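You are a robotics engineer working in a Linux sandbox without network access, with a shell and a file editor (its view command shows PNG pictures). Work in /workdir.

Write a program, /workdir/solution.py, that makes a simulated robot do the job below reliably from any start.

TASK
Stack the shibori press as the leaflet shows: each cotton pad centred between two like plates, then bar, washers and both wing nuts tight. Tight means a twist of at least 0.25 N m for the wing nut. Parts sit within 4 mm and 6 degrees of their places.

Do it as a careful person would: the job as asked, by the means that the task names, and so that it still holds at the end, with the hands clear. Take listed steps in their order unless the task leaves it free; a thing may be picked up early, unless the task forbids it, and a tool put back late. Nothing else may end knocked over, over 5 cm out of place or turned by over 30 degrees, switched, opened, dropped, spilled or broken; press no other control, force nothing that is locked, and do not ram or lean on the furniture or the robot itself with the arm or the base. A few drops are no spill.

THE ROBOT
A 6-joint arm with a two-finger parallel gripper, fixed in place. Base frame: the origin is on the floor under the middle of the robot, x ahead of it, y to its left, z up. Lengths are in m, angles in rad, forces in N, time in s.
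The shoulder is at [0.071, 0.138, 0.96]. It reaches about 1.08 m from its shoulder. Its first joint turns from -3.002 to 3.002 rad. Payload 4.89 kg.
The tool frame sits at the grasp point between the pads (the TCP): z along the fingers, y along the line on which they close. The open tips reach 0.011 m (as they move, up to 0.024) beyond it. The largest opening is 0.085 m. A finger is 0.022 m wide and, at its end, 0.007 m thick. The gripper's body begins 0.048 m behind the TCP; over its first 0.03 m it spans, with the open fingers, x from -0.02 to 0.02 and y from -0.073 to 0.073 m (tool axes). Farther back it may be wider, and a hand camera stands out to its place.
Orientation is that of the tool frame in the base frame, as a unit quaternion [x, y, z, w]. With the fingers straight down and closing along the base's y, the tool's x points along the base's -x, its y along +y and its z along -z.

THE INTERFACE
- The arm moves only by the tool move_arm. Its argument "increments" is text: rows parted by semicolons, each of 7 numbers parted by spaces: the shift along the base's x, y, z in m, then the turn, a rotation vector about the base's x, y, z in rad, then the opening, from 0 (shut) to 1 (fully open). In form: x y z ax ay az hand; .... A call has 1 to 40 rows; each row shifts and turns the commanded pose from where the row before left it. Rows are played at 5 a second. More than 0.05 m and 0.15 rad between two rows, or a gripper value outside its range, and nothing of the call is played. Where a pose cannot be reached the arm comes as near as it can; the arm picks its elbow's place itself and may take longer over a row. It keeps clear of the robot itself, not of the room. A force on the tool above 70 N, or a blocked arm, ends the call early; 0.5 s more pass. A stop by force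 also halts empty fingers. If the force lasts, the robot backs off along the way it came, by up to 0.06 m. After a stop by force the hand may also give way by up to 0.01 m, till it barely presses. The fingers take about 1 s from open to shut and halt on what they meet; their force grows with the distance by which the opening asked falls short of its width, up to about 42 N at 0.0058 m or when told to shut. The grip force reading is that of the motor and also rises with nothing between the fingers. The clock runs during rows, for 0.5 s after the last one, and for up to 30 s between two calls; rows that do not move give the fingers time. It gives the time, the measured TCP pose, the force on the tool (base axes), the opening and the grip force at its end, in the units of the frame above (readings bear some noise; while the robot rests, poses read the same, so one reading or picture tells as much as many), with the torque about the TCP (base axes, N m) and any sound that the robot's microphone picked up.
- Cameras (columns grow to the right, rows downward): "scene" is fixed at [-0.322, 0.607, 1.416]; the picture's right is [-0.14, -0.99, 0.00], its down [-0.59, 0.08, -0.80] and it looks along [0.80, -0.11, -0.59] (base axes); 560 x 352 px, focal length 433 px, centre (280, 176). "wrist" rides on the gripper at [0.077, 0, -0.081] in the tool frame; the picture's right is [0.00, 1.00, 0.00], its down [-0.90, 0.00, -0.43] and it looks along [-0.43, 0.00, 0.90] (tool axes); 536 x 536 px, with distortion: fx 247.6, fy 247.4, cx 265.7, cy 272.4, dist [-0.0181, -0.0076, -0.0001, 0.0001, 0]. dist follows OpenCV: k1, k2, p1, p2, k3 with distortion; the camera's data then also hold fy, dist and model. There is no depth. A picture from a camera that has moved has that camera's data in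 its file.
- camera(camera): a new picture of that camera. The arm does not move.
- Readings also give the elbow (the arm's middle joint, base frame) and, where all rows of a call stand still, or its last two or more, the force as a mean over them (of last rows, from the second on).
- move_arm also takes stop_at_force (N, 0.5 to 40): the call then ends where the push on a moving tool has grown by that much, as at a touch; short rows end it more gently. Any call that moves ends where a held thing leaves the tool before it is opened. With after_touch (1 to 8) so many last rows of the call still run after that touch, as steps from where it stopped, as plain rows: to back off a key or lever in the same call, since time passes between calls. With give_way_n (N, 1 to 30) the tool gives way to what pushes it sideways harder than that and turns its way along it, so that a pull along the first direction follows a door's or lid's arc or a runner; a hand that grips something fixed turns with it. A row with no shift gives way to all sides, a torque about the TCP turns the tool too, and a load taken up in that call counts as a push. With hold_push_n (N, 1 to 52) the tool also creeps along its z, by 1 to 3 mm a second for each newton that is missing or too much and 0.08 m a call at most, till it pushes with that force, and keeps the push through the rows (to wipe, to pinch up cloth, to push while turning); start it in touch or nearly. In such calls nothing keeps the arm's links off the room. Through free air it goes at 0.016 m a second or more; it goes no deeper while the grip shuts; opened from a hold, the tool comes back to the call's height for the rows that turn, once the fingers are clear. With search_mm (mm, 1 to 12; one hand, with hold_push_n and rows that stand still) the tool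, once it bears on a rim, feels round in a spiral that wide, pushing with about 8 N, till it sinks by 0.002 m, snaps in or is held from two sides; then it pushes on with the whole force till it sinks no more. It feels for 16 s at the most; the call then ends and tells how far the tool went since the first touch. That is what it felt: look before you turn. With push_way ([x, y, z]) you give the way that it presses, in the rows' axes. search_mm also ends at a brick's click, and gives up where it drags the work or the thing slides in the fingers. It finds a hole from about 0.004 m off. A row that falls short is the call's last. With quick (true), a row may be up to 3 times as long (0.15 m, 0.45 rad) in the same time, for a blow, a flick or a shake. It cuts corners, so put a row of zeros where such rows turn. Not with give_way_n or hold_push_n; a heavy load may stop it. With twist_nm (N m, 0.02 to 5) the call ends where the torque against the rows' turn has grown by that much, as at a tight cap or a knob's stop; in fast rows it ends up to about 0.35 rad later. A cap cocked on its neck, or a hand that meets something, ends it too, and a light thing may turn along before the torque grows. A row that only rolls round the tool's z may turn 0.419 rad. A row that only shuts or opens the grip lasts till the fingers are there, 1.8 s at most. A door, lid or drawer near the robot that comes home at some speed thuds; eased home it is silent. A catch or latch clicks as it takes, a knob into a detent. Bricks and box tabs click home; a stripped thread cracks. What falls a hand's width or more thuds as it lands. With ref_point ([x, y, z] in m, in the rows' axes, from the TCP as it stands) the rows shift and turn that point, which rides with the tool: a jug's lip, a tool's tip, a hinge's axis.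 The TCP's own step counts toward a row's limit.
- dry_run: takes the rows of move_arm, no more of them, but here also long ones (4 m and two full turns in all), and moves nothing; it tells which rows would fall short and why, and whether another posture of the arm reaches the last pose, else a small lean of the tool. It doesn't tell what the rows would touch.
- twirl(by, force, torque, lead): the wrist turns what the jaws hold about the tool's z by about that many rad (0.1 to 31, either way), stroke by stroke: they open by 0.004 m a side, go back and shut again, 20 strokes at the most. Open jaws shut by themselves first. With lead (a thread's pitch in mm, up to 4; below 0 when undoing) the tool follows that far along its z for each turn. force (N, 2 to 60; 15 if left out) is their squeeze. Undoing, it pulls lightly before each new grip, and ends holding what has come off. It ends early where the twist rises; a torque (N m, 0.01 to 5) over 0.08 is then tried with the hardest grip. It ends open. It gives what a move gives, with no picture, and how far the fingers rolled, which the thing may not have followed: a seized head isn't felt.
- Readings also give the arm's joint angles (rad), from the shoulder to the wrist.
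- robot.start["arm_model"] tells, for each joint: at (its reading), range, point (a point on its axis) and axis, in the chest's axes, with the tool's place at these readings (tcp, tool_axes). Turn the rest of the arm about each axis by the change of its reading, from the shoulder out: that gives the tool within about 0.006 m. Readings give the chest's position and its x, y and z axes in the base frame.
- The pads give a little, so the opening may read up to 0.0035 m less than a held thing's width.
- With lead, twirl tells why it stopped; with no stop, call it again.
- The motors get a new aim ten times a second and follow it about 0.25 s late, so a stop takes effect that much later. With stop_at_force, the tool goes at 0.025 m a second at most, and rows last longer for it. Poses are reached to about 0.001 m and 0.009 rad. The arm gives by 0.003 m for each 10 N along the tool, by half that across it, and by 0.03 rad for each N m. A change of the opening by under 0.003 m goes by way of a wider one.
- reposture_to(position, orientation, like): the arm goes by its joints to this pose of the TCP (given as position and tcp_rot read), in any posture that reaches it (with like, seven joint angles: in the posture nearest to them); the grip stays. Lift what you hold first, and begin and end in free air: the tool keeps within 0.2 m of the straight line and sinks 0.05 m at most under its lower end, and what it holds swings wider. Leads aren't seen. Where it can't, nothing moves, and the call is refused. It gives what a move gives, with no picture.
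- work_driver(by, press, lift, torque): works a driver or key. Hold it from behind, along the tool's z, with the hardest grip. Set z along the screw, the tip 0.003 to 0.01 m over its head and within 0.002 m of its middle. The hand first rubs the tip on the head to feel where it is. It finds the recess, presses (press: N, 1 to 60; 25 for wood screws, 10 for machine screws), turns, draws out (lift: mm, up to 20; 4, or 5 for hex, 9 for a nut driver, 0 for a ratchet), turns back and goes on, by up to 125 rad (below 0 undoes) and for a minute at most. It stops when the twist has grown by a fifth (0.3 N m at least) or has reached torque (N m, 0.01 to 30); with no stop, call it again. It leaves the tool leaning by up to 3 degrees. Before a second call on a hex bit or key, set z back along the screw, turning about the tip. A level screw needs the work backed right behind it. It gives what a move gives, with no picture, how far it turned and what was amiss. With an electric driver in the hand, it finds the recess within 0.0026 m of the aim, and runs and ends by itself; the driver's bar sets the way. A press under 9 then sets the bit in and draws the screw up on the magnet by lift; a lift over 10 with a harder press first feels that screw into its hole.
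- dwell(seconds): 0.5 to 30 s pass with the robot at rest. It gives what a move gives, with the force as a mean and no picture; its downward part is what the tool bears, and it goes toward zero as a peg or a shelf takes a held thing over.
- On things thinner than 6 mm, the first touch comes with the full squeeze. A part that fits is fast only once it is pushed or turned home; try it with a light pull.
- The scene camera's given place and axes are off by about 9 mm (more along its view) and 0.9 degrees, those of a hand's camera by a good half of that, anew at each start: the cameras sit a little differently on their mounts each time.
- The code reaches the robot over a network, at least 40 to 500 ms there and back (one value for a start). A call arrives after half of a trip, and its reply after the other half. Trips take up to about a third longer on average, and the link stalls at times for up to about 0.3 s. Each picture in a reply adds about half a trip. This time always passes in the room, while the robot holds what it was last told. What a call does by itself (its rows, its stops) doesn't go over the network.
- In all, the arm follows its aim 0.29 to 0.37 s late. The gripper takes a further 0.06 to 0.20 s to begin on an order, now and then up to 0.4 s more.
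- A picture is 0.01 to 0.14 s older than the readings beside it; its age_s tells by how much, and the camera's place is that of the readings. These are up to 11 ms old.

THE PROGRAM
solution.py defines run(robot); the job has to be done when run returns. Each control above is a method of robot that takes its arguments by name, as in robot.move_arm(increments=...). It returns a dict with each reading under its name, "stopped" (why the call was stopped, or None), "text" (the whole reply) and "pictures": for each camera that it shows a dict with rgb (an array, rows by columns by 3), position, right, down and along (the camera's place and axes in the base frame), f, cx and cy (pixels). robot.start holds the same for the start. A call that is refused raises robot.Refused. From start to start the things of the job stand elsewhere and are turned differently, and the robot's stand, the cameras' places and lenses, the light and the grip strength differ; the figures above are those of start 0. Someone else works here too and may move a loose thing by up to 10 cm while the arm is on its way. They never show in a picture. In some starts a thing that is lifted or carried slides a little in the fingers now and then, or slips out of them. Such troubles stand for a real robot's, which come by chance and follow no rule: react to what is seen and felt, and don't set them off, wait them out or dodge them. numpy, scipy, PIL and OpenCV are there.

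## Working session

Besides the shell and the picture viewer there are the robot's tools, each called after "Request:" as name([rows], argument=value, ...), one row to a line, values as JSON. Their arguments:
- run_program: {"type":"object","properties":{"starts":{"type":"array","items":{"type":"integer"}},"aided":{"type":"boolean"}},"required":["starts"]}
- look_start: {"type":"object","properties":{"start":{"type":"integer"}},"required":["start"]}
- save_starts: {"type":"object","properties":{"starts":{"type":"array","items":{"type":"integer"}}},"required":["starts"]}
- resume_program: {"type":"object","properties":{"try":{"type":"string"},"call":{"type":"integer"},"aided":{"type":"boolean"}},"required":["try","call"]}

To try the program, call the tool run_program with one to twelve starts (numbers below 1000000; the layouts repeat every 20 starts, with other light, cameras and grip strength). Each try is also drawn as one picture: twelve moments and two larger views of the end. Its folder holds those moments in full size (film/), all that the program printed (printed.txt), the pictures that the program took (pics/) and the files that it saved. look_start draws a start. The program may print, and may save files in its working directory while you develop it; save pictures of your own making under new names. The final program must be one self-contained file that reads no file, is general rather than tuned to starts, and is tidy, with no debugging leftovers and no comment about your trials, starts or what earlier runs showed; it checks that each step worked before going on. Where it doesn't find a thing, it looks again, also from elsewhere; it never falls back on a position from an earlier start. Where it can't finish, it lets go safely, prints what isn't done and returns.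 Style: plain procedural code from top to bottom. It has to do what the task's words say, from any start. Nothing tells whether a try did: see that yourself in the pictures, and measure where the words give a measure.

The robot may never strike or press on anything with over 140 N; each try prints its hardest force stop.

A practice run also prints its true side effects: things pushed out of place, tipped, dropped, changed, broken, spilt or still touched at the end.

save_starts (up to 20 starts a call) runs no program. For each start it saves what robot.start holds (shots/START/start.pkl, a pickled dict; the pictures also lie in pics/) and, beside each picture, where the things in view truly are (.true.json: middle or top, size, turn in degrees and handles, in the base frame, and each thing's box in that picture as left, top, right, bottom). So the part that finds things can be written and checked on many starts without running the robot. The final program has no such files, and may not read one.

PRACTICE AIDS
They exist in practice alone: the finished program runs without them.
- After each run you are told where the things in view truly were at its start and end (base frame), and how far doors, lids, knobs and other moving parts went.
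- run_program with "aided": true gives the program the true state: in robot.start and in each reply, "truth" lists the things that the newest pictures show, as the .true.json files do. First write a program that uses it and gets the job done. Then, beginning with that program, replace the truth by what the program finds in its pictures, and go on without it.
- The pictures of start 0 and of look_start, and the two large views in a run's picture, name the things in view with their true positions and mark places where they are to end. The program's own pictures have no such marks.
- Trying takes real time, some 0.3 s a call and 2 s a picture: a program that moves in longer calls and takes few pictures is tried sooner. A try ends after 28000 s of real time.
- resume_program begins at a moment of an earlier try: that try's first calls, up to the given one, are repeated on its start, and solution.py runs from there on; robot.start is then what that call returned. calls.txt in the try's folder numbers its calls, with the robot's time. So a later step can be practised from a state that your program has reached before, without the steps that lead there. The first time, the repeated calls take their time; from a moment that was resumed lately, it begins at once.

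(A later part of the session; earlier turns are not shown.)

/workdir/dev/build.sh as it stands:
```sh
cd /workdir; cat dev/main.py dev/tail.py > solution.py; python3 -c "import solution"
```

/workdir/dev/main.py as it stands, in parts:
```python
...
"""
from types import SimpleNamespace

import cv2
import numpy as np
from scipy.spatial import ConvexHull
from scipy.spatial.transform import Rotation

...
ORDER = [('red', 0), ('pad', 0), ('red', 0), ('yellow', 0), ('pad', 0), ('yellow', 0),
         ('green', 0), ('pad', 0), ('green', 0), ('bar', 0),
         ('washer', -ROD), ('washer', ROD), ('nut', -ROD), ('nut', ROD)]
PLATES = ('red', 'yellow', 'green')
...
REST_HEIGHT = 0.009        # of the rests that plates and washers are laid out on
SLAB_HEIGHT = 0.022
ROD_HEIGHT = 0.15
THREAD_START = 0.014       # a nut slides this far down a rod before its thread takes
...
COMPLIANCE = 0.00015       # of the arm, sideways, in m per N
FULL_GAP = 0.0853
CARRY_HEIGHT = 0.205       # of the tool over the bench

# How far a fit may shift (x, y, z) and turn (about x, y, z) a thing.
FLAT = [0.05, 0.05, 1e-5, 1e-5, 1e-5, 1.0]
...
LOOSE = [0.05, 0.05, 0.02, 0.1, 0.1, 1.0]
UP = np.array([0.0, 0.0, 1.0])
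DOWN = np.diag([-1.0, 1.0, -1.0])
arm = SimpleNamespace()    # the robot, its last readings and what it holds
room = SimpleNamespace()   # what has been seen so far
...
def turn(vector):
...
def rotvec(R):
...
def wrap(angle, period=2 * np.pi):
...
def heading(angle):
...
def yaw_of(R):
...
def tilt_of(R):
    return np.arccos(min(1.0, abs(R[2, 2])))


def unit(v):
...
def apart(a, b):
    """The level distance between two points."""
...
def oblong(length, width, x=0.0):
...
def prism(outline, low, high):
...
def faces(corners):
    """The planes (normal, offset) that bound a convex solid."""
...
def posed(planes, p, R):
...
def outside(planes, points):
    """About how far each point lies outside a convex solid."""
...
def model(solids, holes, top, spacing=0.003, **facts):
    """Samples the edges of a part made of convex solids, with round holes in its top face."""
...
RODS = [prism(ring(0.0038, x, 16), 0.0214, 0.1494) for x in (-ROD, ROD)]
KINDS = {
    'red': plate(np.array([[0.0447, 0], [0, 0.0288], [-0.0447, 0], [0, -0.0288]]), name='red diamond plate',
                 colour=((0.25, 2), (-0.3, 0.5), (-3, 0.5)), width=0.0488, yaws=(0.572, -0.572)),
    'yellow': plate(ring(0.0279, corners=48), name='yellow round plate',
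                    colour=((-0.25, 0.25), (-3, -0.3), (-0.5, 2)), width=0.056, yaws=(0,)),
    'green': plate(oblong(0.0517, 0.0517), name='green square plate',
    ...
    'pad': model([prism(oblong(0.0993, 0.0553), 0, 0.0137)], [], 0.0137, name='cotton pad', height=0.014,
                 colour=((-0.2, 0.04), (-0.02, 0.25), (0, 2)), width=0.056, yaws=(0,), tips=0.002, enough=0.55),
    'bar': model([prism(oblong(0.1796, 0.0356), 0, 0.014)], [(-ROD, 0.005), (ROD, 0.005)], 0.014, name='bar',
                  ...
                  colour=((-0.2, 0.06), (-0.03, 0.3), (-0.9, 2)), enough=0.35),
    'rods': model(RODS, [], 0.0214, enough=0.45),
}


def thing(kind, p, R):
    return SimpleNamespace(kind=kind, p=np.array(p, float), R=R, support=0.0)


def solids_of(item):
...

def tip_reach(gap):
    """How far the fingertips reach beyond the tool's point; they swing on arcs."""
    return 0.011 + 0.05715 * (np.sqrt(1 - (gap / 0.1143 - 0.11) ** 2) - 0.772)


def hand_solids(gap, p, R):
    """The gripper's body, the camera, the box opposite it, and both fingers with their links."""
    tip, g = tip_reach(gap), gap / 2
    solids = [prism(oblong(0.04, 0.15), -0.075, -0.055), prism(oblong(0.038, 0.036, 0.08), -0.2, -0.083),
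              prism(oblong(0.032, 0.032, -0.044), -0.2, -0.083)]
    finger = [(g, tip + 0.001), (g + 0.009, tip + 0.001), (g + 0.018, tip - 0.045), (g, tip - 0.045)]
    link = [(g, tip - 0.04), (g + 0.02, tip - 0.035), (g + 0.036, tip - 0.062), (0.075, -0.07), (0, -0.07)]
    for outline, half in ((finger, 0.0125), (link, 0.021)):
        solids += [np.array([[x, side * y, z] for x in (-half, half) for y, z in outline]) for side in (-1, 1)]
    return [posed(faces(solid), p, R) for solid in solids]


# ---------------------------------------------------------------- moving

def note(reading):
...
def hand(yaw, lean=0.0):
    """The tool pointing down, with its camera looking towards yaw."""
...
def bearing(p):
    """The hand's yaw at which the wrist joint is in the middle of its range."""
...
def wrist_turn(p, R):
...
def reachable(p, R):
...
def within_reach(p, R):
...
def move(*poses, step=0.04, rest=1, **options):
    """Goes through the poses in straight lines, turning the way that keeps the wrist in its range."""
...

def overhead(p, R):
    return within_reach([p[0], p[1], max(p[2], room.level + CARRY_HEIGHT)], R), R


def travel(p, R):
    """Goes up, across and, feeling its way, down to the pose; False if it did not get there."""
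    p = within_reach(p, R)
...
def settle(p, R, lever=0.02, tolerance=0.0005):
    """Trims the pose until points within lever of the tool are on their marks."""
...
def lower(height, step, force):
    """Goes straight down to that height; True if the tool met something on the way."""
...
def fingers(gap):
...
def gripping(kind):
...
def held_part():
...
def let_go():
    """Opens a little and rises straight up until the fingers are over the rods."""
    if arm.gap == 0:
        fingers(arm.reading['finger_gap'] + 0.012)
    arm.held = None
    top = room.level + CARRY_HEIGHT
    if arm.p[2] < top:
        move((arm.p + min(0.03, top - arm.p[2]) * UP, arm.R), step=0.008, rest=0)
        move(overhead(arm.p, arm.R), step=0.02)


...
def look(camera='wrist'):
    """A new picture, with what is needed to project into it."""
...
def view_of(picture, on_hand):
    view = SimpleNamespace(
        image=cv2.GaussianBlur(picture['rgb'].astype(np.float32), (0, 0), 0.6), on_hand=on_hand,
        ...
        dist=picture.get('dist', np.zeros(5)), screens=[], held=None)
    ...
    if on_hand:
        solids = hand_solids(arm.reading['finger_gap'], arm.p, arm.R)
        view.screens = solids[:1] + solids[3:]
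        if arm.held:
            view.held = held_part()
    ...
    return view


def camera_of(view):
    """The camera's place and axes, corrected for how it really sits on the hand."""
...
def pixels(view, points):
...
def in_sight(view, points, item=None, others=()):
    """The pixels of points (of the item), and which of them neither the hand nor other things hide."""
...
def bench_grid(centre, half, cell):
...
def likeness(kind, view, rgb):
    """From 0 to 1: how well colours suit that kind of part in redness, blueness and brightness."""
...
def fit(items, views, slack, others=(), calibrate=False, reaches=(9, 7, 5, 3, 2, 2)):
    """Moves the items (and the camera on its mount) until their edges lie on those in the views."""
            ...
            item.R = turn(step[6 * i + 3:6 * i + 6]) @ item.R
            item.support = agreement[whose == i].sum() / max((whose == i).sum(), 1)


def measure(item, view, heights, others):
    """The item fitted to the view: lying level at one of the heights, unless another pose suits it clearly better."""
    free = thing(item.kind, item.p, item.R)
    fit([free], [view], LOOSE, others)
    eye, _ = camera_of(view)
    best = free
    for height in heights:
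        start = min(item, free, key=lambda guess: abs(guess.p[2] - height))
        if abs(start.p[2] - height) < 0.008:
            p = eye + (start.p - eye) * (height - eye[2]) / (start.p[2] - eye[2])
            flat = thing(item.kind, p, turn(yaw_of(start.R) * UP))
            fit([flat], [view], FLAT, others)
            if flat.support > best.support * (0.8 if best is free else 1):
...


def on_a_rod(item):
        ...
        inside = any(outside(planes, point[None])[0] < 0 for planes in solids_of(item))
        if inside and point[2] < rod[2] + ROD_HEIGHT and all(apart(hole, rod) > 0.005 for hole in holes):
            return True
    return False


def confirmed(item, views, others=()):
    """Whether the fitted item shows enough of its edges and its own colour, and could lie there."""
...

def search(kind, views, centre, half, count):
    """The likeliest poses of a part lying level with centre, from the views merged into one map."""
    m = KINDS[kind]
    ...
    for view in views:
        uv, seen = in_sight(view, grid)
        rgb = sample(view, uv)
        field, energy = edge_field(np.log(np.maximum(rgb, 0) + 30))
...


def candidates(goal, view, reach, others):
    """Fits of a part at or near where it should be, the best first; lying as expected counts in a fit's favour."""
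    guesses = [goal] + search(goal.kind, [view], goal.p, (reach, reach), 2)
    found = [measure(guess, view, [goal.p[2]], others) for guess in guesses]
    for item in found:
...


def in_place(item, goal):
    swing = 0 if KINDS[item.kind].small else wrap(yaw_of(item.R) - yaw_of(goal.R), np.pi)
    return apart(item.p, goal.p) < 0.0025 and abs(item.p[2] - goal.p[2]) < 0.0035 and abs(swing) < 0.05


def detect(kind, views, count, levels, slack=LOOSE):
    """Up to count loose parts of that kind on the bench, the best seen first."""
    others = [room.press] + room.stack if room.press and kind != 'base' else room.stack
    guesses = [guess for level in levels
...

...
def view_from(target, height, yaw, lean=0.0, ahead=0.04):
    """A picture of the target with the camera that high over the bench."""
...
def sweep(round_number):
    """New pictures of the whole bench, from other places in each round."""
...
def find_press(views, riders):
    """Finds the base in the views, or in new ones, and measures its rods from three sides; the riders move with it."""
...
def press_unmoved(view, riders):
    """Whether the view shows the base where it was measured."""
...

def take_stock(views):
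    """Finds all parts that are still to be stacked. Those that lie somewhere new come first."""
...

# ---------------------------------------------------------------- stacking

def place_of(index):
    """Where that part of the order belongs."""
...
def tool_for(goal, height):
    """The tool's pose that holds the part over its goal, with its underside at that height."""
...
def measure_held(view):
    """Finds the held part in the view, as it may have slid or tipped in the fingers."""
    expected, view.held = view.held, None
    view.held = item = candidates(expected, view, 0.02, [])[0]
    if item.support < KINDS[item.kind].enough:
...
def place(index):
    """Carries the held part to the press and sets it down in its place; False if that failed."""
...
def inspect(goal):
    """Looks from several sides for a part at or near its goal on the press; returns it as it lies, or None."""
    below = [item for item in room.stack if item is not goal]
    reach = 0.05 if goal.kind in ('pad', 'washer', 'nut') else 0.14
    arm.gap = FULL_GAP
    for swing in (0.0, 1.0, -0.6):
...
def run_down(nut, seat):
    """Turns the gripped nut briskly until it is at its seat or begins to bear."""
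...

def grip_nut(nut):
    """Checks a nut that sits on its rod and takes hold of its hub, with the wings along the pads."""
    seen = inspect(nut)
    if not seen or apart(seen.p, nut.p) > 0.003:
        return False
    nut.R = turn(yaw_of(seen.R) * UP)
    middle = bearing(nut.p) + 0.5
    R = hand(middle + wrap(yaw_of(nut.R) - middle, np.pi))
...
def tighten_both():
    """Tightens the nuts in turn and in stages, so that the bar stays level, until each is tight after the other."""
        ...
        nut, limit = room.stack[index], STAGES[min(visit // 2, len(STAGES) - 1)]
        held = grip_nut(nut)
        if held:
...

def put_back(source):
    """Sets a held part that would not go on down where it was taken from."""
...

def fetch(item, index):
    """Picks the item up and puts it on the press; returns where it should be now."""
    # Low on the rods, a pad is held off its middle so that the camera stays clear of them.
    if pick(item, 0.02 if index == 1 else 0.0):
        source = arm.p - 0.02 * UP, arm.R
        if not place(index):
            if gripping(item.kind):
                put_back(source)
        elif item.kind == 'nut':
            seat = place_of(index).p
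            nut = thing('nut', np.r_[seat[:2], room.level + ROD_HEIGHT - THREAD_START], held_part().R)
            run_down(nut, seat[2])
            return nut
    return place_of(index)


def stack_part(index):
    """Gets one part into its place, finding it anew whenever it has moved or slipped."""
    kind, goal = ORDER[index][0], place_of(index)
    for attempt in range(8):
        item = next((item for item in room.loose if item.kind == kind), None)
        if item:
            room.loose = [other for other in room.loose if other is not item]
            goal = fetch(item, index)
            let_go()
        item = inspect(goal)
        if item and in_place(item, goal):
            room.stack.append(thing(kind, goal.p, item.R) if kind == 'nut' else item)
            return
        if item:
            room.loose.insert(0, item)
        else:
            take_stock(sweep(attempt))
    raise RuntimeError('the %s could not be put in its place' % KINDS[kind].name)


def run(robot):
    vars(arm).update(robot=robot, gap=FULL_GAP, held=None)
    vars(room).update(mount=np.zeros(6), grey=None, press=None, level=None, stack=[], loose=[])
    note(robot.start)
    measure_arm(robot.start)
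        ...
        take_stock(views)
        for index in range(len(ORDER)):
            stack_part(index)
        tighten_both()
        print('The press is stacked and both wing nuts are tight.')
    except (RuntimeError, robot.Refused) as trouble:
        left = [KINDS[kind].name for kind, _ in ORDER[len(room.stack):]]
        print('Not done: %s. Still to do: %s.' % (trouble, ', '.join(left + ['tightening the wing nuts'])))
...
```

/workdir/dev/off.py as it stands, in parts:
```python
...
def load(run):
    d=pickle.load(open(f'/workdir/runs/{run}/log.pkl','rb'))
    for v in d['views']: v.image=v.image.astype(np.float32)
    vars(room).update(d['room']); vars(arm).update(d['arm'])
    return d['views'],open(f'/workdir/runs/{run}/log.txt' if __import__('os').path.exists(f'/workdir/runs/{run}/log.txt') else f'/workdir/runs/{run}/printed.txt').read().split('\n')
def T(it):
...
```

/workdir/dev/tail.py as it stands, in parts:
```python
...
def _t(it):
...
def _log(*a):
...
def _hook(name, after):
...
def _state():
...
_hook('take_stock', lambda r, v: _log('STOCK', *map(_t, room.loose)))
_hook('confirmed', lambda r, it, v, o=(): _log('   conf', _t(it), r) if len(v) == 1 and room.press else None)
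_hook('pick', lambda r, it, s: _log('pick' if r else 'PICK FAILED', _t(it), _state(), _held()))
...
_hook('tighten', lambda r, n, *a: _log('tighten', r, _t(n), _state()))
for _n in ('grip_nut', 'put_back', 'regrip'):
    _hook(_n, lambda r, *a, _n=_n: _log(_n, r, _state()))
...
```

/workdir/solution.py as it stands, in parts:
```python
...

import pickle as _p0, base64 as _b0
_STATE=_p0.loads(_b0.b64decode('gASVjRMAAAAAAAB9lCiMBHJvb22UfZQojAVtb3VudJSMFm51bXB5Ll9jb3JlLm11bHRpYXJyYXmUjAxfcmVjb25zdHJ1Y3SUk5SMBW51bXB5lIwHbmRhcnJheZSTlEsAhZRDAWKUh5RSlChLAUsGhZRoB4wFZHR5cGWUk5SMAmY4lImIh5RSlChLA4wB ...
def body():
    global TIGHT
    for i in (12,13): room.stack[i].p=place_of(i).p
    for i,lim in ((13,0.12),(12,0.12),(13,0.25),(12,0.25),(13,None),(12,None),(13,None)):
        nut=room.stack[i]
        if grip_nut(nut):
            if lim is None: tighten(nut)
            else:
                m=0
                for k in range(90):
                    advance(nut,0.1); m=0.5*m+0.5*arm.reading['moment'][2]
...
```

```bash
cd /workdir && cp dev/main.py dev/main_v3.py && python3 - <<'EOF'
s=open('dev/main.py').read()
def rep(a,b,n=1):
    global s
    assert s.count(a)>=1,a
    assert n==0 or s.count(a)==n,(a,s.count(a))
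    s=s.replace(a,b)
def between(a,b,new):
    global s
    i=s.index(a); j=s.index(b,i); s=s[:i]+new+s[j:]

rep("from types import SimpleNamespace\n","from itertools import product\nfrom types import SimpleNamespace\n")
rep("from scipy.spatial import ConvexHull\n","from scipy import ndimage\nfrom scipy.spatial import ConvexHull, cKDTree\n")
rep("SLAB_HEIGHT = 0.022\n","BOARD_HEIGHT = 0.005       # over the table\nSLAB_HEIGHT = 0.022\n")
rep("FULL_GAP = 0.0853\n","FULL_GAP = 0.0853\nFINGER = 0.011             # half a finger's width\nSTEEP = 0.35               # a part that is tilted more is laid flat before it is stacked\n")
rep("return np.arccos(min(1.0, abs(R[2, 2])))","return np.arccos(np.clip(R[2, 2], -1, 1))")
rep("colour=((-0.2, 0.04), (-0.02, 0.25), (0, 2))","colour=((-0.2, 0.04), (-0.02, 0.25), (0.14, 2))")
rep("""    'rods': model(RODS, [], 0.0214, enough=0.45),
}
""","""    'rods': model(RODS, [], 0.0214, enough=0.45),
    'rests': model([prism(oblong(0.006, 0.05, x), 0, REST_HEIGHT) for x in (-0.054, 0.054)], [], REST_HEIGHT),
    'leaflet': model([np.array([[x, y, z] for x in (-0.26, 0.26) for y, z in ((0.19, 0), (0.36, 0.25), (0.4, 0))])],
                     [], 0.25, 0.03),
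}
ALIKE = {'pad': ('base',), 'nut': ('yellow', 'bar'), 'yellow': ('nut',)}   # other things of about the same colour
""")
rep("""def tip_reach(gap):""","""def points_of(item):
    return item.p + KINDS[item.kind].points @ item.R.T


def middle_of(item):
    return item.p + KINDS[item.kind].height / 2 * item.R[:, 2]


def tip_reach(gap):""")
between("def hand_solids(gap, p, R):","# ---------------------------------------------------------------- moving",'''def hand_corners(gap):
    """The wrist, the camera, the box opposite it, the gripper's body, and both fingers with their links."""
    tip, g = tip_reach(gap), gap / 2
    solids = [prism(oblong(0.09, 0.09), -0.3, -0.12), prism(oblong(0.038, 0.036, 0.08), -0.2, -0.078),
              prism(oblong(0.032, 0.032, -0.044), -0.2, -0.083), prism(oblong(0.04, 0.15), -0.075, -0.055)]
    finger = [(g, tip + 0.001), (g + 0.009, tip + 0.001), (g + 0.018, tip - 0.045), (g, tip - 0.045)]
    link = [(g, tip - 0.04), (g + 0.02, tip - 0.035), (g + 0.036, tip - 0.062), (0.075, -0.07), (0, -0.07)]
    for outline, half in ((finger, 0.0125), (link, 0.021)):
        solids += [np.array([[x, side * y, z] for x in (-half, half) for y, z in outline]) for side in (-1, 1)]
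    return solids


def hand_solids(gap, p, R):
    return [posed(faces(solid), p, R) for solid in hand_corners(gap)]


def surroundings():
    return [room.press] + room.stack + room.loose + room.fixtures


def clearance(gap, p, R, things):
    """How far the hand in that pose stays from the things."""
    points, corners = np.vstack([points_of(other) for other in things]), p + np.vstack(hand_corners(gap)) @ R.T
    return min([outside(planes, points).min() for planes in hand_solids(gap, p, R)]
               + [outside(planes, corners).min() for other in things for planes in solids_of(other)])


''')
rep("""        solids = hand_solids(arm.reading['finger_gap'], arm.p, arm.R)
        view.screens = solids[:1] + solids[3:]
""","""        view.screens = hand_solids(arm.reading['finger_gap'], arm.p, arm.R)[3:]
""")
rep("""def overhead(p, R):
    return within_reach([p[0], p[1], max(p[2], room.level + CARRY_HEIGHT)], R), R
""","""def overhead(p, R):
    \"\"\"The pose over p in which the hand, and what it holds, pass over the rods.\"\"\"
    hanging = -(points_of(arm.held) @ R[2]).min() if arm.held else 0.0
    height = room.level + max(CARRY_HEIGHT, ROD_HEIGHT + hanging + 0.02)
    return within_reach([p[0], p[1], max(p[2], height)], R), R
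""")
rep("""    \"\"\"Opens a little and rises straight up until the fingers are over the rods.\"\"\"
    if arm.gap == 0:
        fingers(arm.reading['finger_gap'] + 0.012)
    arm.held = None
    top = room.level + CARRY_HEIGHT
    if arm.p[2] < top:
        move((arm.p + min(0.03, top - arm.p[2]) * UP, arm.R), step=0.008, rest=0)
""","""    \"\"\"Opens a little, draws back and rises until the fingers are over the rods.\"\"\"
    if arm.gap == 0:
        fingers(arm.reading['finger_gap'] + 0.012)
    arm.held = None
    top = room.level + CARRY_HEIGHT
    if arm.p[2] < top:
        move((arm.p - min(0.03, top - arm.p[2]) * arm.R[:, 2], arm.R), step=0.008, rest=0)
""")

# fitting
rep('''def measure(item, view, heights, others):
    """The item fitted to the view: lying level at one of the heights, unless another pose suits it clearly better."""
    free = thing(item.kind, item.p, item.R)
    fit([free], [view], LOOSE, others)
    eye, _ = camera_of(view)
''','''def measure(item, views, heights, others):
    """The item fitted to the views: lying level at one of the heights, unless another pose suits it clearly better."""
    free = thing(item.kind, item.p, item.R)
    fit([free], views, LOOSE, others)
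    eye, _ = camera_of(views[0])
''')
rep("        if abs(start.p[2] - height) < 0.008:\n","        if abs(start.p[2] - height) < 0.008 and tilt_of(start.R) < STEEP:\n")
rep("fit([flat], [view], FLAT, others)","fit([flat], views, FLAT, others)")
rep("measure(guess, view, [goal.p[2]], others)","measure(guess, [view], [goal.p[2]], others)")
rep("""        if inside and point[2] < rod[2] + ROD_HEIGHT and all(apart(hole, rod) > 0.005 for hole in holes):
""","""        if inside and point[2] < rod[2] + ROD_HEIGHT and all(apart(hole, rod) > 0.006 for hole in holes):
""")
between("def in_place(item, goal):","def detect(",'''def in_place(item, goal):
    swing = 0 if KINDS[item.kind].small else wrap(yaw_of(item.R) - yaw_of(goal.R), np.pi)
    lean = np.arccos(min(1.0, item.R[:, 2] @ goal.R[:, 2]))
    return (apart(item.p, goal.p) < 0.0025 and abs(item.p[2] - goal.p[2]) < 0.0035 and abs(swing) < 0.05
            and lean < (0.25 if KINDS[item.kind].small else 0.07))


''')
rep("def detect(kind, views, count, levels, slack=LOOSE):","def detect(kind, views, count, levels, slack):")

between("def take_stock(views):","# ---------------------------------------------------------------- stacking",'''def still_to_do():
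    return [kind for kind, _ in ORDER[len(room.stack):]]


def take_stock(views):
    """Finds the parts as they are laid out, and from them the rests and the leaflet's stand."""
    for kind in dict.fromkeys(still_to_do()):
        level = REST_HEIGHT if kind in PLATES + ('washer',) else 0.0
        room.loose += detect(kind, views, still_to_do().count(kind), [level], FLAT)
    room.loose.sort(key=lambda item: apart(item.p, room.press.p))
    room.fixtures = [thing('rests', item.p - REST_HEIGHT * UP, item.R) for item in room.loose if item.kind in PLATES]
    room.fixtures.append(thing('leaflet', room.centre, turn(room.yaw * UP)))


def resting_heights():
    """Where a part can lie level: on the table, the board, the rests, the base or the stack."""
    return [room.level + height for height in (-BOARD_HEIGHT, 0, REST_HEIGHT, SLAB_HEIGHT)] + [
        place_of(len(room.stack)).p[2]]


def lump(kind, views, centre, half, cell):
    """The points of the biggest lump of space that has the kind's colour from every side and is no known thing."""
    centre = np.r_[centre[:2], room.level]
    grid = bench_grid(centre, half, cell)[:, :, None] + np.arange(0, 0.16, cell)[:, None] * UP
    known = [room.press] + room.stack + room.loose
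    marks = []
    for view in views:
        eye, axes = camera_of(view)
        mark = cv2.dilate((likeness(kind, view, view.image).prod(0) > 0.5).astype(np.uint8), np.ones((3, 3))) * 2
        for other in known:
            if other.kind in (kind, *ALIKE.get(kind, ())) and (other.p - eye) @ axes[:, 2] > 0.12:
                for solid in KINDS[other.kind].solids:
                    outline = cv2.convexHull(pixels(view, other.p + solid @ other.R.T).astype(np.int32))
                    cv2.polylines(cv2.fillConvexPoly(mark, outline, 1), [outline], True, 1, 7)
        u, v = np.moveaxis(np.clip(pixels(view, grid) + 0.5, 0, np.array(mark.shape[::-1]) - 1).astype(int), -1, 0)
        marks.append(mark[v, u])
    likely = (np.array(marks) == 2).sum(0) >= 2
    votes = np.zeros(likely.shape)
    for view, mark in zip(views, marks):
        votes[likely] += np.array([-2, 0, 1])[mark[likely]] * in_sight(view, grid[likely], None, known)[1]
    labels, count = ndimage.label(votes >= 2, np.ones((3, 3, 3)))
    return grid[labels == 1 + np.bincount(labels.ravel())[1:].argmax()] if count else np.zeros((0, 3))


def tumbled(kind, points):
    """Poses of a part that lies along those points, rolled any way."""
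    if len(points) < 10:
        return []
    along = np.linalg.svd(points - points.mean(0), full_matrices=False)[2][0]
    across = unit(np.cross(UP, along))
    R = np.array([along, across, np.cross(along, across)]).T
    rolls = np.arange(-2.1, 2.2, 0.35) if kind == 'nut' else np.arange(-1.4, 1.6, 0.35)
    poses = [R @ turn([roll, 0, 0]) for roll in rolls]
    return [thing(kind, points.mean(0) - KINDS[kind].height / 2 * Q[:, 2], Q) for Q in poses]


def examine(kind, spot, hints, round_number):
    """Looks at a spot from four sides for a part of that kind that lies there any way up; returns it or None."""
    out = room.yaw + np.pi / 2 + (0.0, 0.25, -0.25)[round_number % 3]
    views = [view_from(spot, 0.29, out + swing, ahead=ahead)
             for swing, ahead in ((0, 0.0), (1.3, 0.17), (0, 0.17), (-1.3, 0.17))]
    known = [room.press] + room.stack + room.loose
    guesses = list(hints)
    for height in resting_heights()[1:]:
        guesses += search(kind, views, np.r_[spot[:2], height], (0.14, 0.14), 2, known)
    if kind != 'washer':
        guesses += tumbled(kind, lump(kind, views, spot, (0.14, 0.14), 0.002 if kind == 'nut' else 0.004))
    for guess in guesses:
        fit([guess], views, LOOSE, known)
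    for guess in sorted(guesses, key=lambda item: -item.support)[:4]:
        item = measure(guess, views, resting_heights(), known)
        if confirmed(item, views, known) and is_new(item):
            return item
    return None


def is_new(item):
    """Whether the item is none of the known parts, and lies no lower than the table."""
    return points_of(item)[:, 2].min() > room.level - BOARD_HEIGHT - 0.004 and all(
        np.linalg.norm(item.p - other.p) > 0.006 for other in room.stack + room.loose if other.kind == item.kind)


def find_again(kind, round_number):
    """Looks the bench over for a part of that kind that has moved or fallen, and notes what else has moved."""
    arm.gap = FULL_GAP
    views = sweep(round_number)
    if not press_unmoved(views[1], room.stack):
        find_press(views, room.stack)
    seen = [item for sort in dict.fromkeys(still_to_do())
            for item in detect(sort, views, still_to_do().count(sort), [0.0, REST_HEIGHT], LOOSE)]
    room.loose = [old for old in room.loose if any(item.kind == old.kind and apart(item.p, old.p) < 0.006 for item in seen)]
    strays = [item for item in seen if is_new(item)]
    room.loose += [item for item in strays if item.kind != kind]
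    strays = [item for item in strays if item.kind == kind]
    spots = [item.p for item in strays]
    points = lump(kind, views, room.centre, (0.55, 0.3), 0.006) if kind != 'washer' else []
    for spot in [points.mean(0)] * (len(points) > 0) + [room.press.p]:
        if all(apart(spot, other) > 0.06 for other in spots):
            spots.append(spot)
    for spot in spots:
        item = examine(kind, spot, [item for item in strays if apart(item.p, spot) < 0.1], round_number)
        if item:
            room.loose.insert(0, item)
        if not missing(kind):
            return


def missing(kind):
    return sum(item.kind == kind for item in room.loose) < still_to_do().count(kind)


# ---------------------------------------------------------------- picking up

def floor_under(item):
    """The height of the board, or of the table if the item has left the board."""
    on_board = points_of(item)[:, 2].min() > room.level - BOARD_HEIGHT / 2
    return room.level if on_board else room.level - BOARD_HEIGHT


def grip_pose(item, shift):
    """The square grip on the item that is in reach, keeps clearest of other things and turns the wrist least."""
    m = KINDS[item.kind]
    level = turn(yaw_of(item.R) * UP) if tilt_of(item.R) < (0.15 if m.small else 0.03) else item.R
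    options = []
    for yaw, half, aside in product(m.yaws, (0, np.pi), (0, -0.006, 0.006) if m.small else (0,)):
        R = level @ hand(yaw + half)
        sag = FINGER * abs(R[2, 0]) + (m.width / 2 + 0.012) * abs(R[2, 1])
        tips = max(m.tips, floor_under(item) + 0.0007 + sag - item.p[2])
        p = item.p + (tips + tip_reach(m.width)) * level[:, 2] + (shift + aside) * R[:, 0]
        wrist = abs(wrist_turn(p, R))
        if wrist > 2.6:
            continue
        if apart(p, arm.p) < 0.03:
            wrist += 2 * np.linalg.norm(rotvec(R @ arm.R.T))
        for spare in (0.014, 0.008):
            room_left = clearance(m.width + spare, p + 0.005 * UP, R, surroundings())
            cost = wrist + 1000 * max(0.003 - room_left, 0) + 300 * (abs(aside) + tips - spare)
            options.append((cost + 100 * (not reachable(p, R)), p, R, m.width + spare))
    return min(options, key=lambda option: option[0])[1:]


def sight(item, shift):
    """Goes just over the item and measures it there, or from higher up if it does not show well; None if it is gone."""
    others = [room.press] + room.stack + room.loose
    heights = {room.level, room.level + REST_HEIGHT, min(resting_heights(), key=lambda z: abs(z - item.p[2]))}
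    for attempt in range(3):
        p, R, arm.gap = grip_pose(item, shift)
        above = p - max(0.03, KINDS[item.kind].height + 0.015) * R[:, 2]
        if attempt and apart(above, arm.p) < 0.006 and np.linalg.norm(rotvec(R @ arm.R.T)) < 0.15:
            break
        travel(above, R)
        views = [look()]
        seen = measure(item, views, heights, others)
        if not confirmed(seen, views, others):
            arm.gap, yaw = FULL_GAP, bearing(item.p)
            views = [view_from(item.p, 0.29, yaw + swing, ahead=ahead) for swing, ahead in ((-0.8, 0.0), (0.8, 0.1))]
            seen = measure(item, views, heights, others)
            return seen if confirmed(seen, views, others) else None
        item = seen
    return item


def lift(item):
    """Raises what has just been gripped, feeling its way until it is free of the press; False if it is stuck."""
    clear = overhead(arm.p, arm.R)[0][2] if apart(item.p, room.press.p) < 0.13 else arm.p[2] + 0.02
    return move((np.r_[arm.p[:2], clear], arm.R), step=0.005, rest=0, stop_at_force=10)


def pick(item, shift):
    """Checks the item, grips it squarely and lifts it; False if it is not there or not held."""
    m, item = KINDS[item.kind], sight(item, shift)
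    if not item:
        return False
    p, R, arm.gap = grip_pose(item, shift)
    ready = p - (m.height - m.tips + 0.004) * R[:, 2]
    if apart(ready, arm.p) > 0.02 or np.linalg.norm(rotvec(R @ arm.R.T)) > 0.2:
        travel(ready, R)
    else:
        move((ready, R), step=0.005, stop_at_force=8)
    settle(ready, R, tolerance=0.0008)
    move((p, R), step=0.003, stop_at_force=6)
    if np.linalg.norm(arm.p - p) > 0.003:
        return False
    settle(p, R, tolerance=0.001)
    fingers(0)
    if not gripping(item.kind):
        return False
    # The fingers bring the part to their middle and square it up.
    inside = arm.R.T @ (item.p - arm.p) * [1, 0, 1]
    twist = yaw_of(DOWN @ arm.R.T @ item.R)
    if item.kind == 'washer':
        twist = 0.0
    else:
        twist += min((wrap(-yaw - twist, np.pi) for yaw in m.yaws), key=abs)
    arm.held = thing(item.kind, inside, DOWN @ turn(twist * UP))
    return lift(item) and gripping(item.kind)


# ---------------------------------------------------------------- parts that lie badly

def flattest(kind, held_R):
    """The hand's lean, of those it can take near the bench, that brings a held part nearest to lying flat."""
    leans = product(np.linspace(-0.95, 0.6, 12), [0]) if kind == 'nut' else product(*[np.linspace(-0.45, 0.45, 7)] * 2)
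    return max((hand(0, lean) @ turn([side, 0, 0]) for lean, side in leans), key=lambda R: (R @ held_R)[2, 2])


def pinch_pose(item, wanted):
    """A grip on a part that lies any way up, about wanted along it: across a long part, or on a nut's wing tips."""
    m, points, nut = KINDS[item.kind], points_of(item), item.kind == 'nut'
    along = np.cross(item.R[:, 2], UP) if item.kind == 'washer' else item.R[:, 0]
    shifts = (0,) if m.small else (0, -0.025, 0.025) if item.kind == 'pad' else (0, -0.015, 0.015, -0.06, 0.06)
    options = []
    for half, lean, shift in product((0, np.pi), (-0.95, -0.6, 0, 0.3, 0.6) if nut else (0,), shifts):
        yaw = np.arctan2(along[1], along[0]) + nut * np.pi / 2 + half
        R, spot = hand(yaw, lean), item.p + item.R @ [shift, 0, 0.014 if nut else m.height / 2]
        section = points[np.abs((points - spot) @ heading(yaw)) < FINGER + 0.003]
        lowest = max(section[:, 2].min(), floor_under(item)) + 0.001
        tilt = tilt_of(flattest(item.kind, R.T @ item.R) @ R.T @ item.R) if nut else 0
        for depth in np.arange(lowest, max(section[:, 2].max() - 0.006, lowest + 0.001), 0.004):
            across = (section[section[:, 2] >= depth - 0.001] - spot) @ R[:, 1]
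            gap = min(np.ptp(across) + 0.016, FULL_GAP)
            # A leaning finger reaches the part with its lower corner.
            corner = np.r_[spot[:2], depth] + (across.min() + across.max()) / 2 * R[:, 1]
            p = corner - tip_reach(np.ptp(across)) * R[:, 2] - FINGER * np.sign(lean) * R[:, 0]
            room_left = clearance(gap, p + 0.005 * UP, R, surroundings() + [item])
            wrist = abs(wrist_turn(p, R))
            cost = 1000 * max(0.003 - room_left, 0) + 20 * abs(shift - wanted) + 0.3 * wrist + 3 * tilt
            cost += (300 if nut else 40) * (depth - lowest) + 100 * (wrist > 2.6 - 0.3 * abs(lean) or not reachable(p, R))
            options.append((cost, p, R, gap))
            if room_left > 0.003:
                break
    return min(options, key=lambda option: option[0])[1:]


def pinch(item, wanted):
    """Takes hold of a part that lies badly and lifts it; False if that failed."""
    p, R, arm.gap = pinch_pose(item, wanted)
    if not travel(p - 0.05 * R[:, 2], R):
        return False
    move((p - 0.008 * R[:, 2], R), step=0.005, stop_at_force=6)
    settle(p - 0.008 * R[:, 2], R, tolerance=0.0008)
    move((p, R), step=0.003, stop_at_force=6)
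    fingers(0)
    arm.held = thing(item.kind, arm.R.T @ (item.p - arm.p), arm.R.T @ item.R)
    return arm.reading['finger_gap'] > 0.001 and lift(item) and arm.reading['finger_gap'] > 0.001


def set_aside():
    """Lays the held part down, as flat as the hand can bring it, where a plate has been taken away."""
    attitude = flattest(arm.held.kind, arm.held.R)
    others = cKDTree(np.vstack([points_of(other) for other in [room.press] + room.loose])[:, :2])
    options = []
    for rests, swing in product([item for item in room.fixtures if item.kind == 'rests'], np.arange(8) * np.pi / 4):
        R = turn(swing * UP) @ rests.R @ attitude
        points = points_of(arm.held) @ R.T
        p = rests.p - np.r_[points.mean(0)[:2], points[:, 2].min()]
        free = min(others.query((p + points)[:, :2])[0].min(), 0.04)
        free += min(clearance(FULL_GAP, p, R, [room.press, room.fixtures[-1]] + room.stack + room.loose), 0.03)
        wrist = abs(wrist_turn(p, R))
        cost = 0.2 * wrist - 100 * free + apart(p, arm.p) - R[:, 2] @ heading(room.yaw + np.pi / 2)
        options.append((cost + 100 * (wrist > 2.3 or not reachable(p + 0.2 * UP, R)), p, R))
    _, p, R = min(options, key=lambda option: option[0])
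    if travel(p + 0.03 * UP, R):
        lower(p[2] - 0.03, 0.002, 4)
    fingers(arm.reading['finger_gap'] + 0.025)


''')
rep("def search(kind, views, centre, half, count):\n    \"\"\"The likeliest poses of a part lying level with centre, from the views merged into one map.\"\"\"",
    "def search(kind, views, centre, half, count, others=()):\n    \"\"\"The likeliest poses of a part lying level with centre, from the views merged into one map.\"\"\"")
rep("""        uv, seen = in_sight(view, grid)
        rgb""","""        uv, seen = in_sight(view, grid, None, others)
        rgb""")
rep("""    reach = 0.05 if goal.kind in ('pad', 'washer', 'nut') else 0.14
""","")
rep("candidates(goal, view, reach, others):\n            if","candidates(goal, view, 0.03, others):\n            if")
rep("    expected, view.held = view.held, None\n","    expected, view.held = view.held, None\n")

between("def put_back(source):","def run(robot):",'''def fetch(item, index):
    """Picks the item up and puts it on the press; returns where it should be now, or None if it did not get there."""
    # Low on the rods, a pad is held off its middle so that the camera stays clear of them.
    if not pick(item, 0.02 if index == 1 else 0.0):
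        return None
    if not place(index):
        if gripping(item.kind):
            set_aside()
        return None
    goal = place_of(index)
    if item.kind == 'nut':
        nut = thing('nut', np.r_[goal.p[:2], room.level + ROD_HEIGHT - THREAD_START], held_part().R)
        run_down(nut, goal.p[2])
        return nut
    return goal


def arrived(item, goal):
    """Whether the item is where it belongs. A nut only has to be on its rod."""
    if item.kind == 'nut':
        return apart(item.p, goal.p) < 0.003 and item.p[2] < room.level + ROD_HEIGHT - 0.008
    return in_place(item, goal)


def pad_shifted():
    """Whether a pad that lies uppermost, with no rods to hold it, has been knocked out of its place."""
    if not room.stack or room.stack[-1].kind != 'pad':
        return False
    pad = inspect(room.stack[-1])
    return not pad or not in_place(pad, place_of(len(room.stack) - 1))


def stack_next():
    """Gets the next part into its place, finding it anew whenever it has moved or slipped."""
    index = len(room.stack)
    kind, tried = ORDER[index][0], []
    for attempt in range(12):
        if missing(kind):
            find_again(kind, attempt)
        item = next((item for item in room.loose if item.kind == kind), None)
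        if not item or missing(kind) and attempt < 4:
            continue
        room.loose = [other for other in room.loose if other is not item]
        if not arrived(item, place_of(index)):
            failures = sum(apart(item.p, spot) < 0.005 for spot in tried)
            tried.append(item.p)
            on_press = apart(item.p, room.press.p) < 0.1 and middle_of(item)[2] > room.level + SLAB_HEIGHT
            if tilt_of(item.R) > STEEP or not KINDS[kind].small and (failures > 1 or on_press):
                if pinch(item, (0, 0.06, -0.06)[failures % 3]):
                    set_aside()
                let_go()
                continue
            if attempt and pad_shifted():
                room.loose.append(item)
                room.stack.pop()
                return
            goal = fetch(item, index)
            let_go()
            item = inspect(goal) if goal else None
        if item and arrived(item, place_of(index)):
            room.stack.append(item)
            return
    raise RuntimeError('the %s could not be put in its place' % KINDS[kind].name)


''')
rep("stack=[], loose=[])","stack=[], loose=[], fixtures=[])")
rep("""        for index in range(len(ORDER)):
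            stack_part(index)
        tighten_both()
""","""        for _ in range(len(ORDER) + 8):
            if still_to_do():
                stack_next()
        if still_to_do():
            raise RuntimeError('a pad keeps shifting')
        tighten_both()
""")
rep("left = [KINDS[kind].name for kind, _ in ORDER[len(room.stack):]]","left = [KINDS[kind].name for kind in still_to_do()]")
rep("""    nut.R = turn(yaw_of(seen.R) * UP)
    middle""","""    nut.p, nut.R = np.r_[place_of(index).p[:2], nut.p[2]], turn(yaw_of(seen.R) * UP)
    middle""")
rep("""def grip_nut(nut):
    \"\"\"Checks a nut that sits on its rod and takes hold of its hub, with the wings along the pads.\"\"\"
    seen = inspect(nut)
""","""def grip_nut(index):
    \"\"\"Checks a nut that sits on its rod and takes hold of its hub, with the wings along the pads.\"\"\"
    nut = room.stack[index]
    seen = inspect(nut)
""")
rep("held = grip_nut(nut)","held = grip_nut(index)")
open('dev/main.py','w').write(s)

t=open('dev/tail.py').read()
t=t.replace("for _n in ('grip_nut', 'put_back', 'regrip'):","""_hook('find_again', lambda r, k, n: _log('AGAIN', k, n, *map(_t, room.loose)))
_hook('lump', lambda r, k, v, c, h, cell: _log('  lump', k, len(r), r.mean(0) * 1e3 if len(r) else None))
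_hook('examine', lambda r, k, s, h, n: _log('  EXAMINE', k, s * 1e3, len(_views) - 4, _t(r), [_t(x) for x in h]))
_hook('pinch_pose', lambda r, it, w: _log('  pinch_pose', _t(it), r[0] * 1e3, r[1][:, 2] * 100, 'gap %.1f' % (r[2] * 1e3)))
_hook('pinch', lambda r, it, w: _log('PINCH', r, _state()))
_hook('pad_shifted', lambda r: _log('pad_shifted', r))
for _n in ('grip_nut', 'set_aside', 'regrip'):""")
t=t.replace("if len(v) == 1 and room.press else None)","if len(v) <= 4 and room.press else None)")
open('dev/tail.py','w').write(t)
EOF
sh dev/build.sh; awk 'length>120' dev/main.py; wc -l dev/main.py
```

```text
    room.loose = [old for old in room.loose if any(item.kind == old.kind and apart(item.p, old.p) < 0.006 for item in seen)]
            cost += (300 if nut else 40) * (depth - lowest) + 100 * (wrist > 2.6 - 0.3 * abs(lean) or not reachable(p, R))
1308 dev/main.py
```

```bash
cd /workdir && cat > dev/ed.py <<'EOF'
s=open('/workdir/dev/main.py').read()
def rep(a,b,n=1):
    global s
    assert s.count(a)>=1,a
    assert n==0 or s.count(a)==n,(a,s.count(a))
    s=s.replace(a,b)
def between(a,b,new):
    global s
    i=s.index(a); j=s.index(b,i); s=s[:i]+new+s[j:]
def save():
    open('/workdir/dev/main.py','w').write(s)
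    for k,l in enumerate(s.split('\n')):
        if len(l)>120: print('long',k+1,l[:60])
EOF
cd dev && python3 - <<'EOF'
from ed import *
rep("""    if not seen or apart(seen.p, nut.p) > 0.003:
""","""    if not seen or not arrived(seen, place_of(index)):
""")
rep("""            on_press = apart(item.p, room.press.p) < 0.1 and middle_of(item)[2] > room.level + SLAB_HEIGHT
            if tilt_of(item.R) > STEEP or not KINDS[kind].small and (failures > 1 or on_press):
                if pinch(item, (0, 0.06, -0.06)[failures % 3]):
                    set_aside()
""","""            awkward = tilt_of(item.R) > STEEP or failures > 1 and not KINDS[kind].small
            if awkward or pad_on_top() and apart(item.p, room.press.p) < 0.1:
                if pinch(item, (0, 0.06, -0.06)[failures % 3]) if awkward else pick(item, 0.0):
                    set_aside()
""")
rep("            if attempt and pad_shifted():\n","            if attempt and pad_on_top() and pad_shifted():\n")
between("def pad_shifted():","def stack_next():",'''def pad_on_top():
    return len(room.stack) > 0 and room.stack[-1].kind == 'pad'


def pad_shifted():
    """Whether the uppermost pad, which no rods hold, has been knocked out of its place."""
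    pad = inspect(room.stack[-1])
    return not pad or not in_place(pad, place_of(len(room.stack) - 1))


''')
rep("""def middle_of(item):
    return item.p + KINDS[item.kind].height / 2 * item.R[:, 2]


""","")
rep("0.002 if kind == 'nut' else 0.004))","0.003))")
rep("""    if travel(p + 0.03 * UP, R):
        lower(p[2] - 0.03, 0.002, 4)
""","""    travel(p + 0.03 * UP, R)
    if arm.reading['finger_gap'] > 0.001:
        lower(p[2] - 0.03, 0.002, 4)
""")
rep("""            item.support = agreement[whose == i].sum() / max((whose == i).sum(), 1)
""","""            item.support = agreement[whose == i].sum() / max((whose == i).sum(), 0.15 * len(KINDS[item.kind].points))
""")
between("def is_new(item):","def find_again(",'''def is_new(item):
    """Whether the item is none of the known parts, and lies neither in one of them nor in the table."""
    points = points_of(item)
    return points[:, 2].min() > room.level - BOARD_HEIGHT - 0.004 and not any(
        other.kind == item.kind and np.linalg.norm(item.p - other.p) < 0.006
        or any(outside(planes, points).min() < -0.0035 for planes in solids_of(other))
        for other in [room.press] + room.stack + room.loose)


''')
rep("""    room.loose = [old for old in room.loose if any(item.kind == old.kind and apart(item.p, old.p) < 0.006 for item in seen)]
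""","""    room.loose = [old for old in room.loose
                  if any(item.kind == old.kind and apart(item.p, old.p) < 0.006 for item in seen)]
""")
rep("""            cost += (300 if nut else 40) * (depth - lowest) + 100 * (wrist > 2.6 - 0.3 * abs(lean) or not reachable(p, R))
            options.append((cost, p, R, gap))
""","""            cost += (300 if nut else 40) * (depth - lowest)
            options.append((cost + 100 * (wrist > 2.6 - 0.3 * abs(lean) or not reachable(p, R)), p, R, gap))
""")
save()
EOF
cd /workdir; cat > dev/drop.py <<'EOF'


# ---- practice only: let parts fall on the way
_drops = dict(_DROPS)
_rng = None
_place0 = place
def place(index):
    global _rng
    if _rng is None: _rng = np.random.default_rng(_SEED + int(abs(room.press.p[0]) * 1e6) % 1000)
    if _drops.get(index, 0) > 0:
        _drops[index] -= 1
        p, R = tool_for(place_of(index), room.level + ROD_HEIGHT + 0.02)
        f = _rng.uniform(*_SPAN)
        a, b = overhead(arm.p, arm.R), overhead(p, R)
        q = a[0] + max(f, 0) * (b[0] - a[0])
        w = wrist_turn(*a) + max(f, 0) * (wrist_turn(*b) - wrist_turn(*a))
        real = play
        def cut(steps, rest=0, **k):
            rows = [[*st, 0.0] for st in steps]
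            for r in rows[-1:]: r[6] = min(1, (arm.reading['finger_gap'] + 0.008) / FULL_GAP)
            rows = rows[-39:] + [[0] * 6 + [rows[-1][6]]]
            note(arm.robot.move_arm(increments='; '.join(' '.join('%.6f' % v for v in r) for r in rows)))
            return False
        move(a)
        globals()['play'] = cut
        try: move((q, turn((bearing(q) + w - yaw_of(a[1] @ DOWN)) * UP) @ a[1]))
        finally: globals()['play'] = real
        fingers(0)
        _log('DROPPED', index, 'f%.2f' % f, arm.p * 1e3)
        return False
    return _place0(index)
EOF
cat > dev/resume.py <<'EOF'
"""usage: resume.py RUN BODYFILE [extra files] -> solution.py that restores the state saved by RUN and runs body()"""
import sys,pickle,base64,re
run,body=sys.argv[1:3]
d=pickle.load(open(f'/workdir/runs/{run}/log.pkl','rb'))
stock=[l for l in open(f'/workdir/runs/{run}/log.txt') if 'STOCK' in l][0]
items=[(k,float(a)/1e3,float(b)/1e3,float(c)/1e3,float(y)) for k,a,b,c,y in re.findall(r'(\w+)\((\S+) (\S+) (\S+) y(\S+)',stock)]
blob=base64.b64encode(pickle.dumps(dict(room=d['room'],arm=d['arm'],stock=items))).decode()
src=open('/workdir/dev/main.py').read()
src+='''

import pickle as _p0, base64 as _b0
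_STATE=_p0.loads(_b0.b64decode(%r))
def _rewind(n):
    stock=[thing(k,[a,b,c],turn(np.radians(y)*UP)) for k,a,b,c,y in _STATE['stock']]
    room.fixtures=[thing('rests',[*i.p[:2],room.level],i.R) for i in stock if i.kind in PLATES]+[thing('leaflet',room.centre,turn(room.yaw*UP))]
    room.stack=room.stack[:n]
    stock.sort(key=lambda i: apart(i.p,room.press.p))
    for k,_ in ORDER[:n]: stock.pop([i.kind for i in stock].index(k))
    room.loose=stock
'''%blob+open(body).read()+'''
def run(robot):
    vars(room).update(_STATE['room']); vars(arm).update(_STATE['arm']); arm.robot=robot; arm.held=None
    note(robot.start); arm.gap=arm.reading['finger_gap']
    try: body()
    except RuntimeError as e: print(e); _log('ERROR',e)
'''
for f in sys.argv[3:]: src+=open(f).read()
src+=open('/workdir/dev/tail.py').read()
open('/workdir/solution.py','w').write(src)
EOF
grep -n "inspect 11" runs/014_start28/log.txt; grep -n camera runs/014_start28/calls.txt | awk '$2>640 && $2<720'
cat > dev/b2.py <<'EOF'
_DROPS={12:4}; _SEED=1; _SPAN=(0.1,0.9)
def body():
    _rewind(12)
    global run_down
    run_down=lambda *a: None
    stack_next()
    look()
EOF
python3 dev/resume.py 014_start28 dev/b2.py dev/drop.py && python3 -c "import solution"
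```

```text
196: 685.2 inspect 11 washer(604.2 368.8 874.1 y-50.4 t0.0 s0.87) (array([-0.5, -0.1, -0. ]), True)
274:274 642.1 s camera
277:277 654.8 s camera
285:285 670.6 s camera
293:293 685.3 s camera
296:296 696.8 s camera
304:304 711.5 s camera
```

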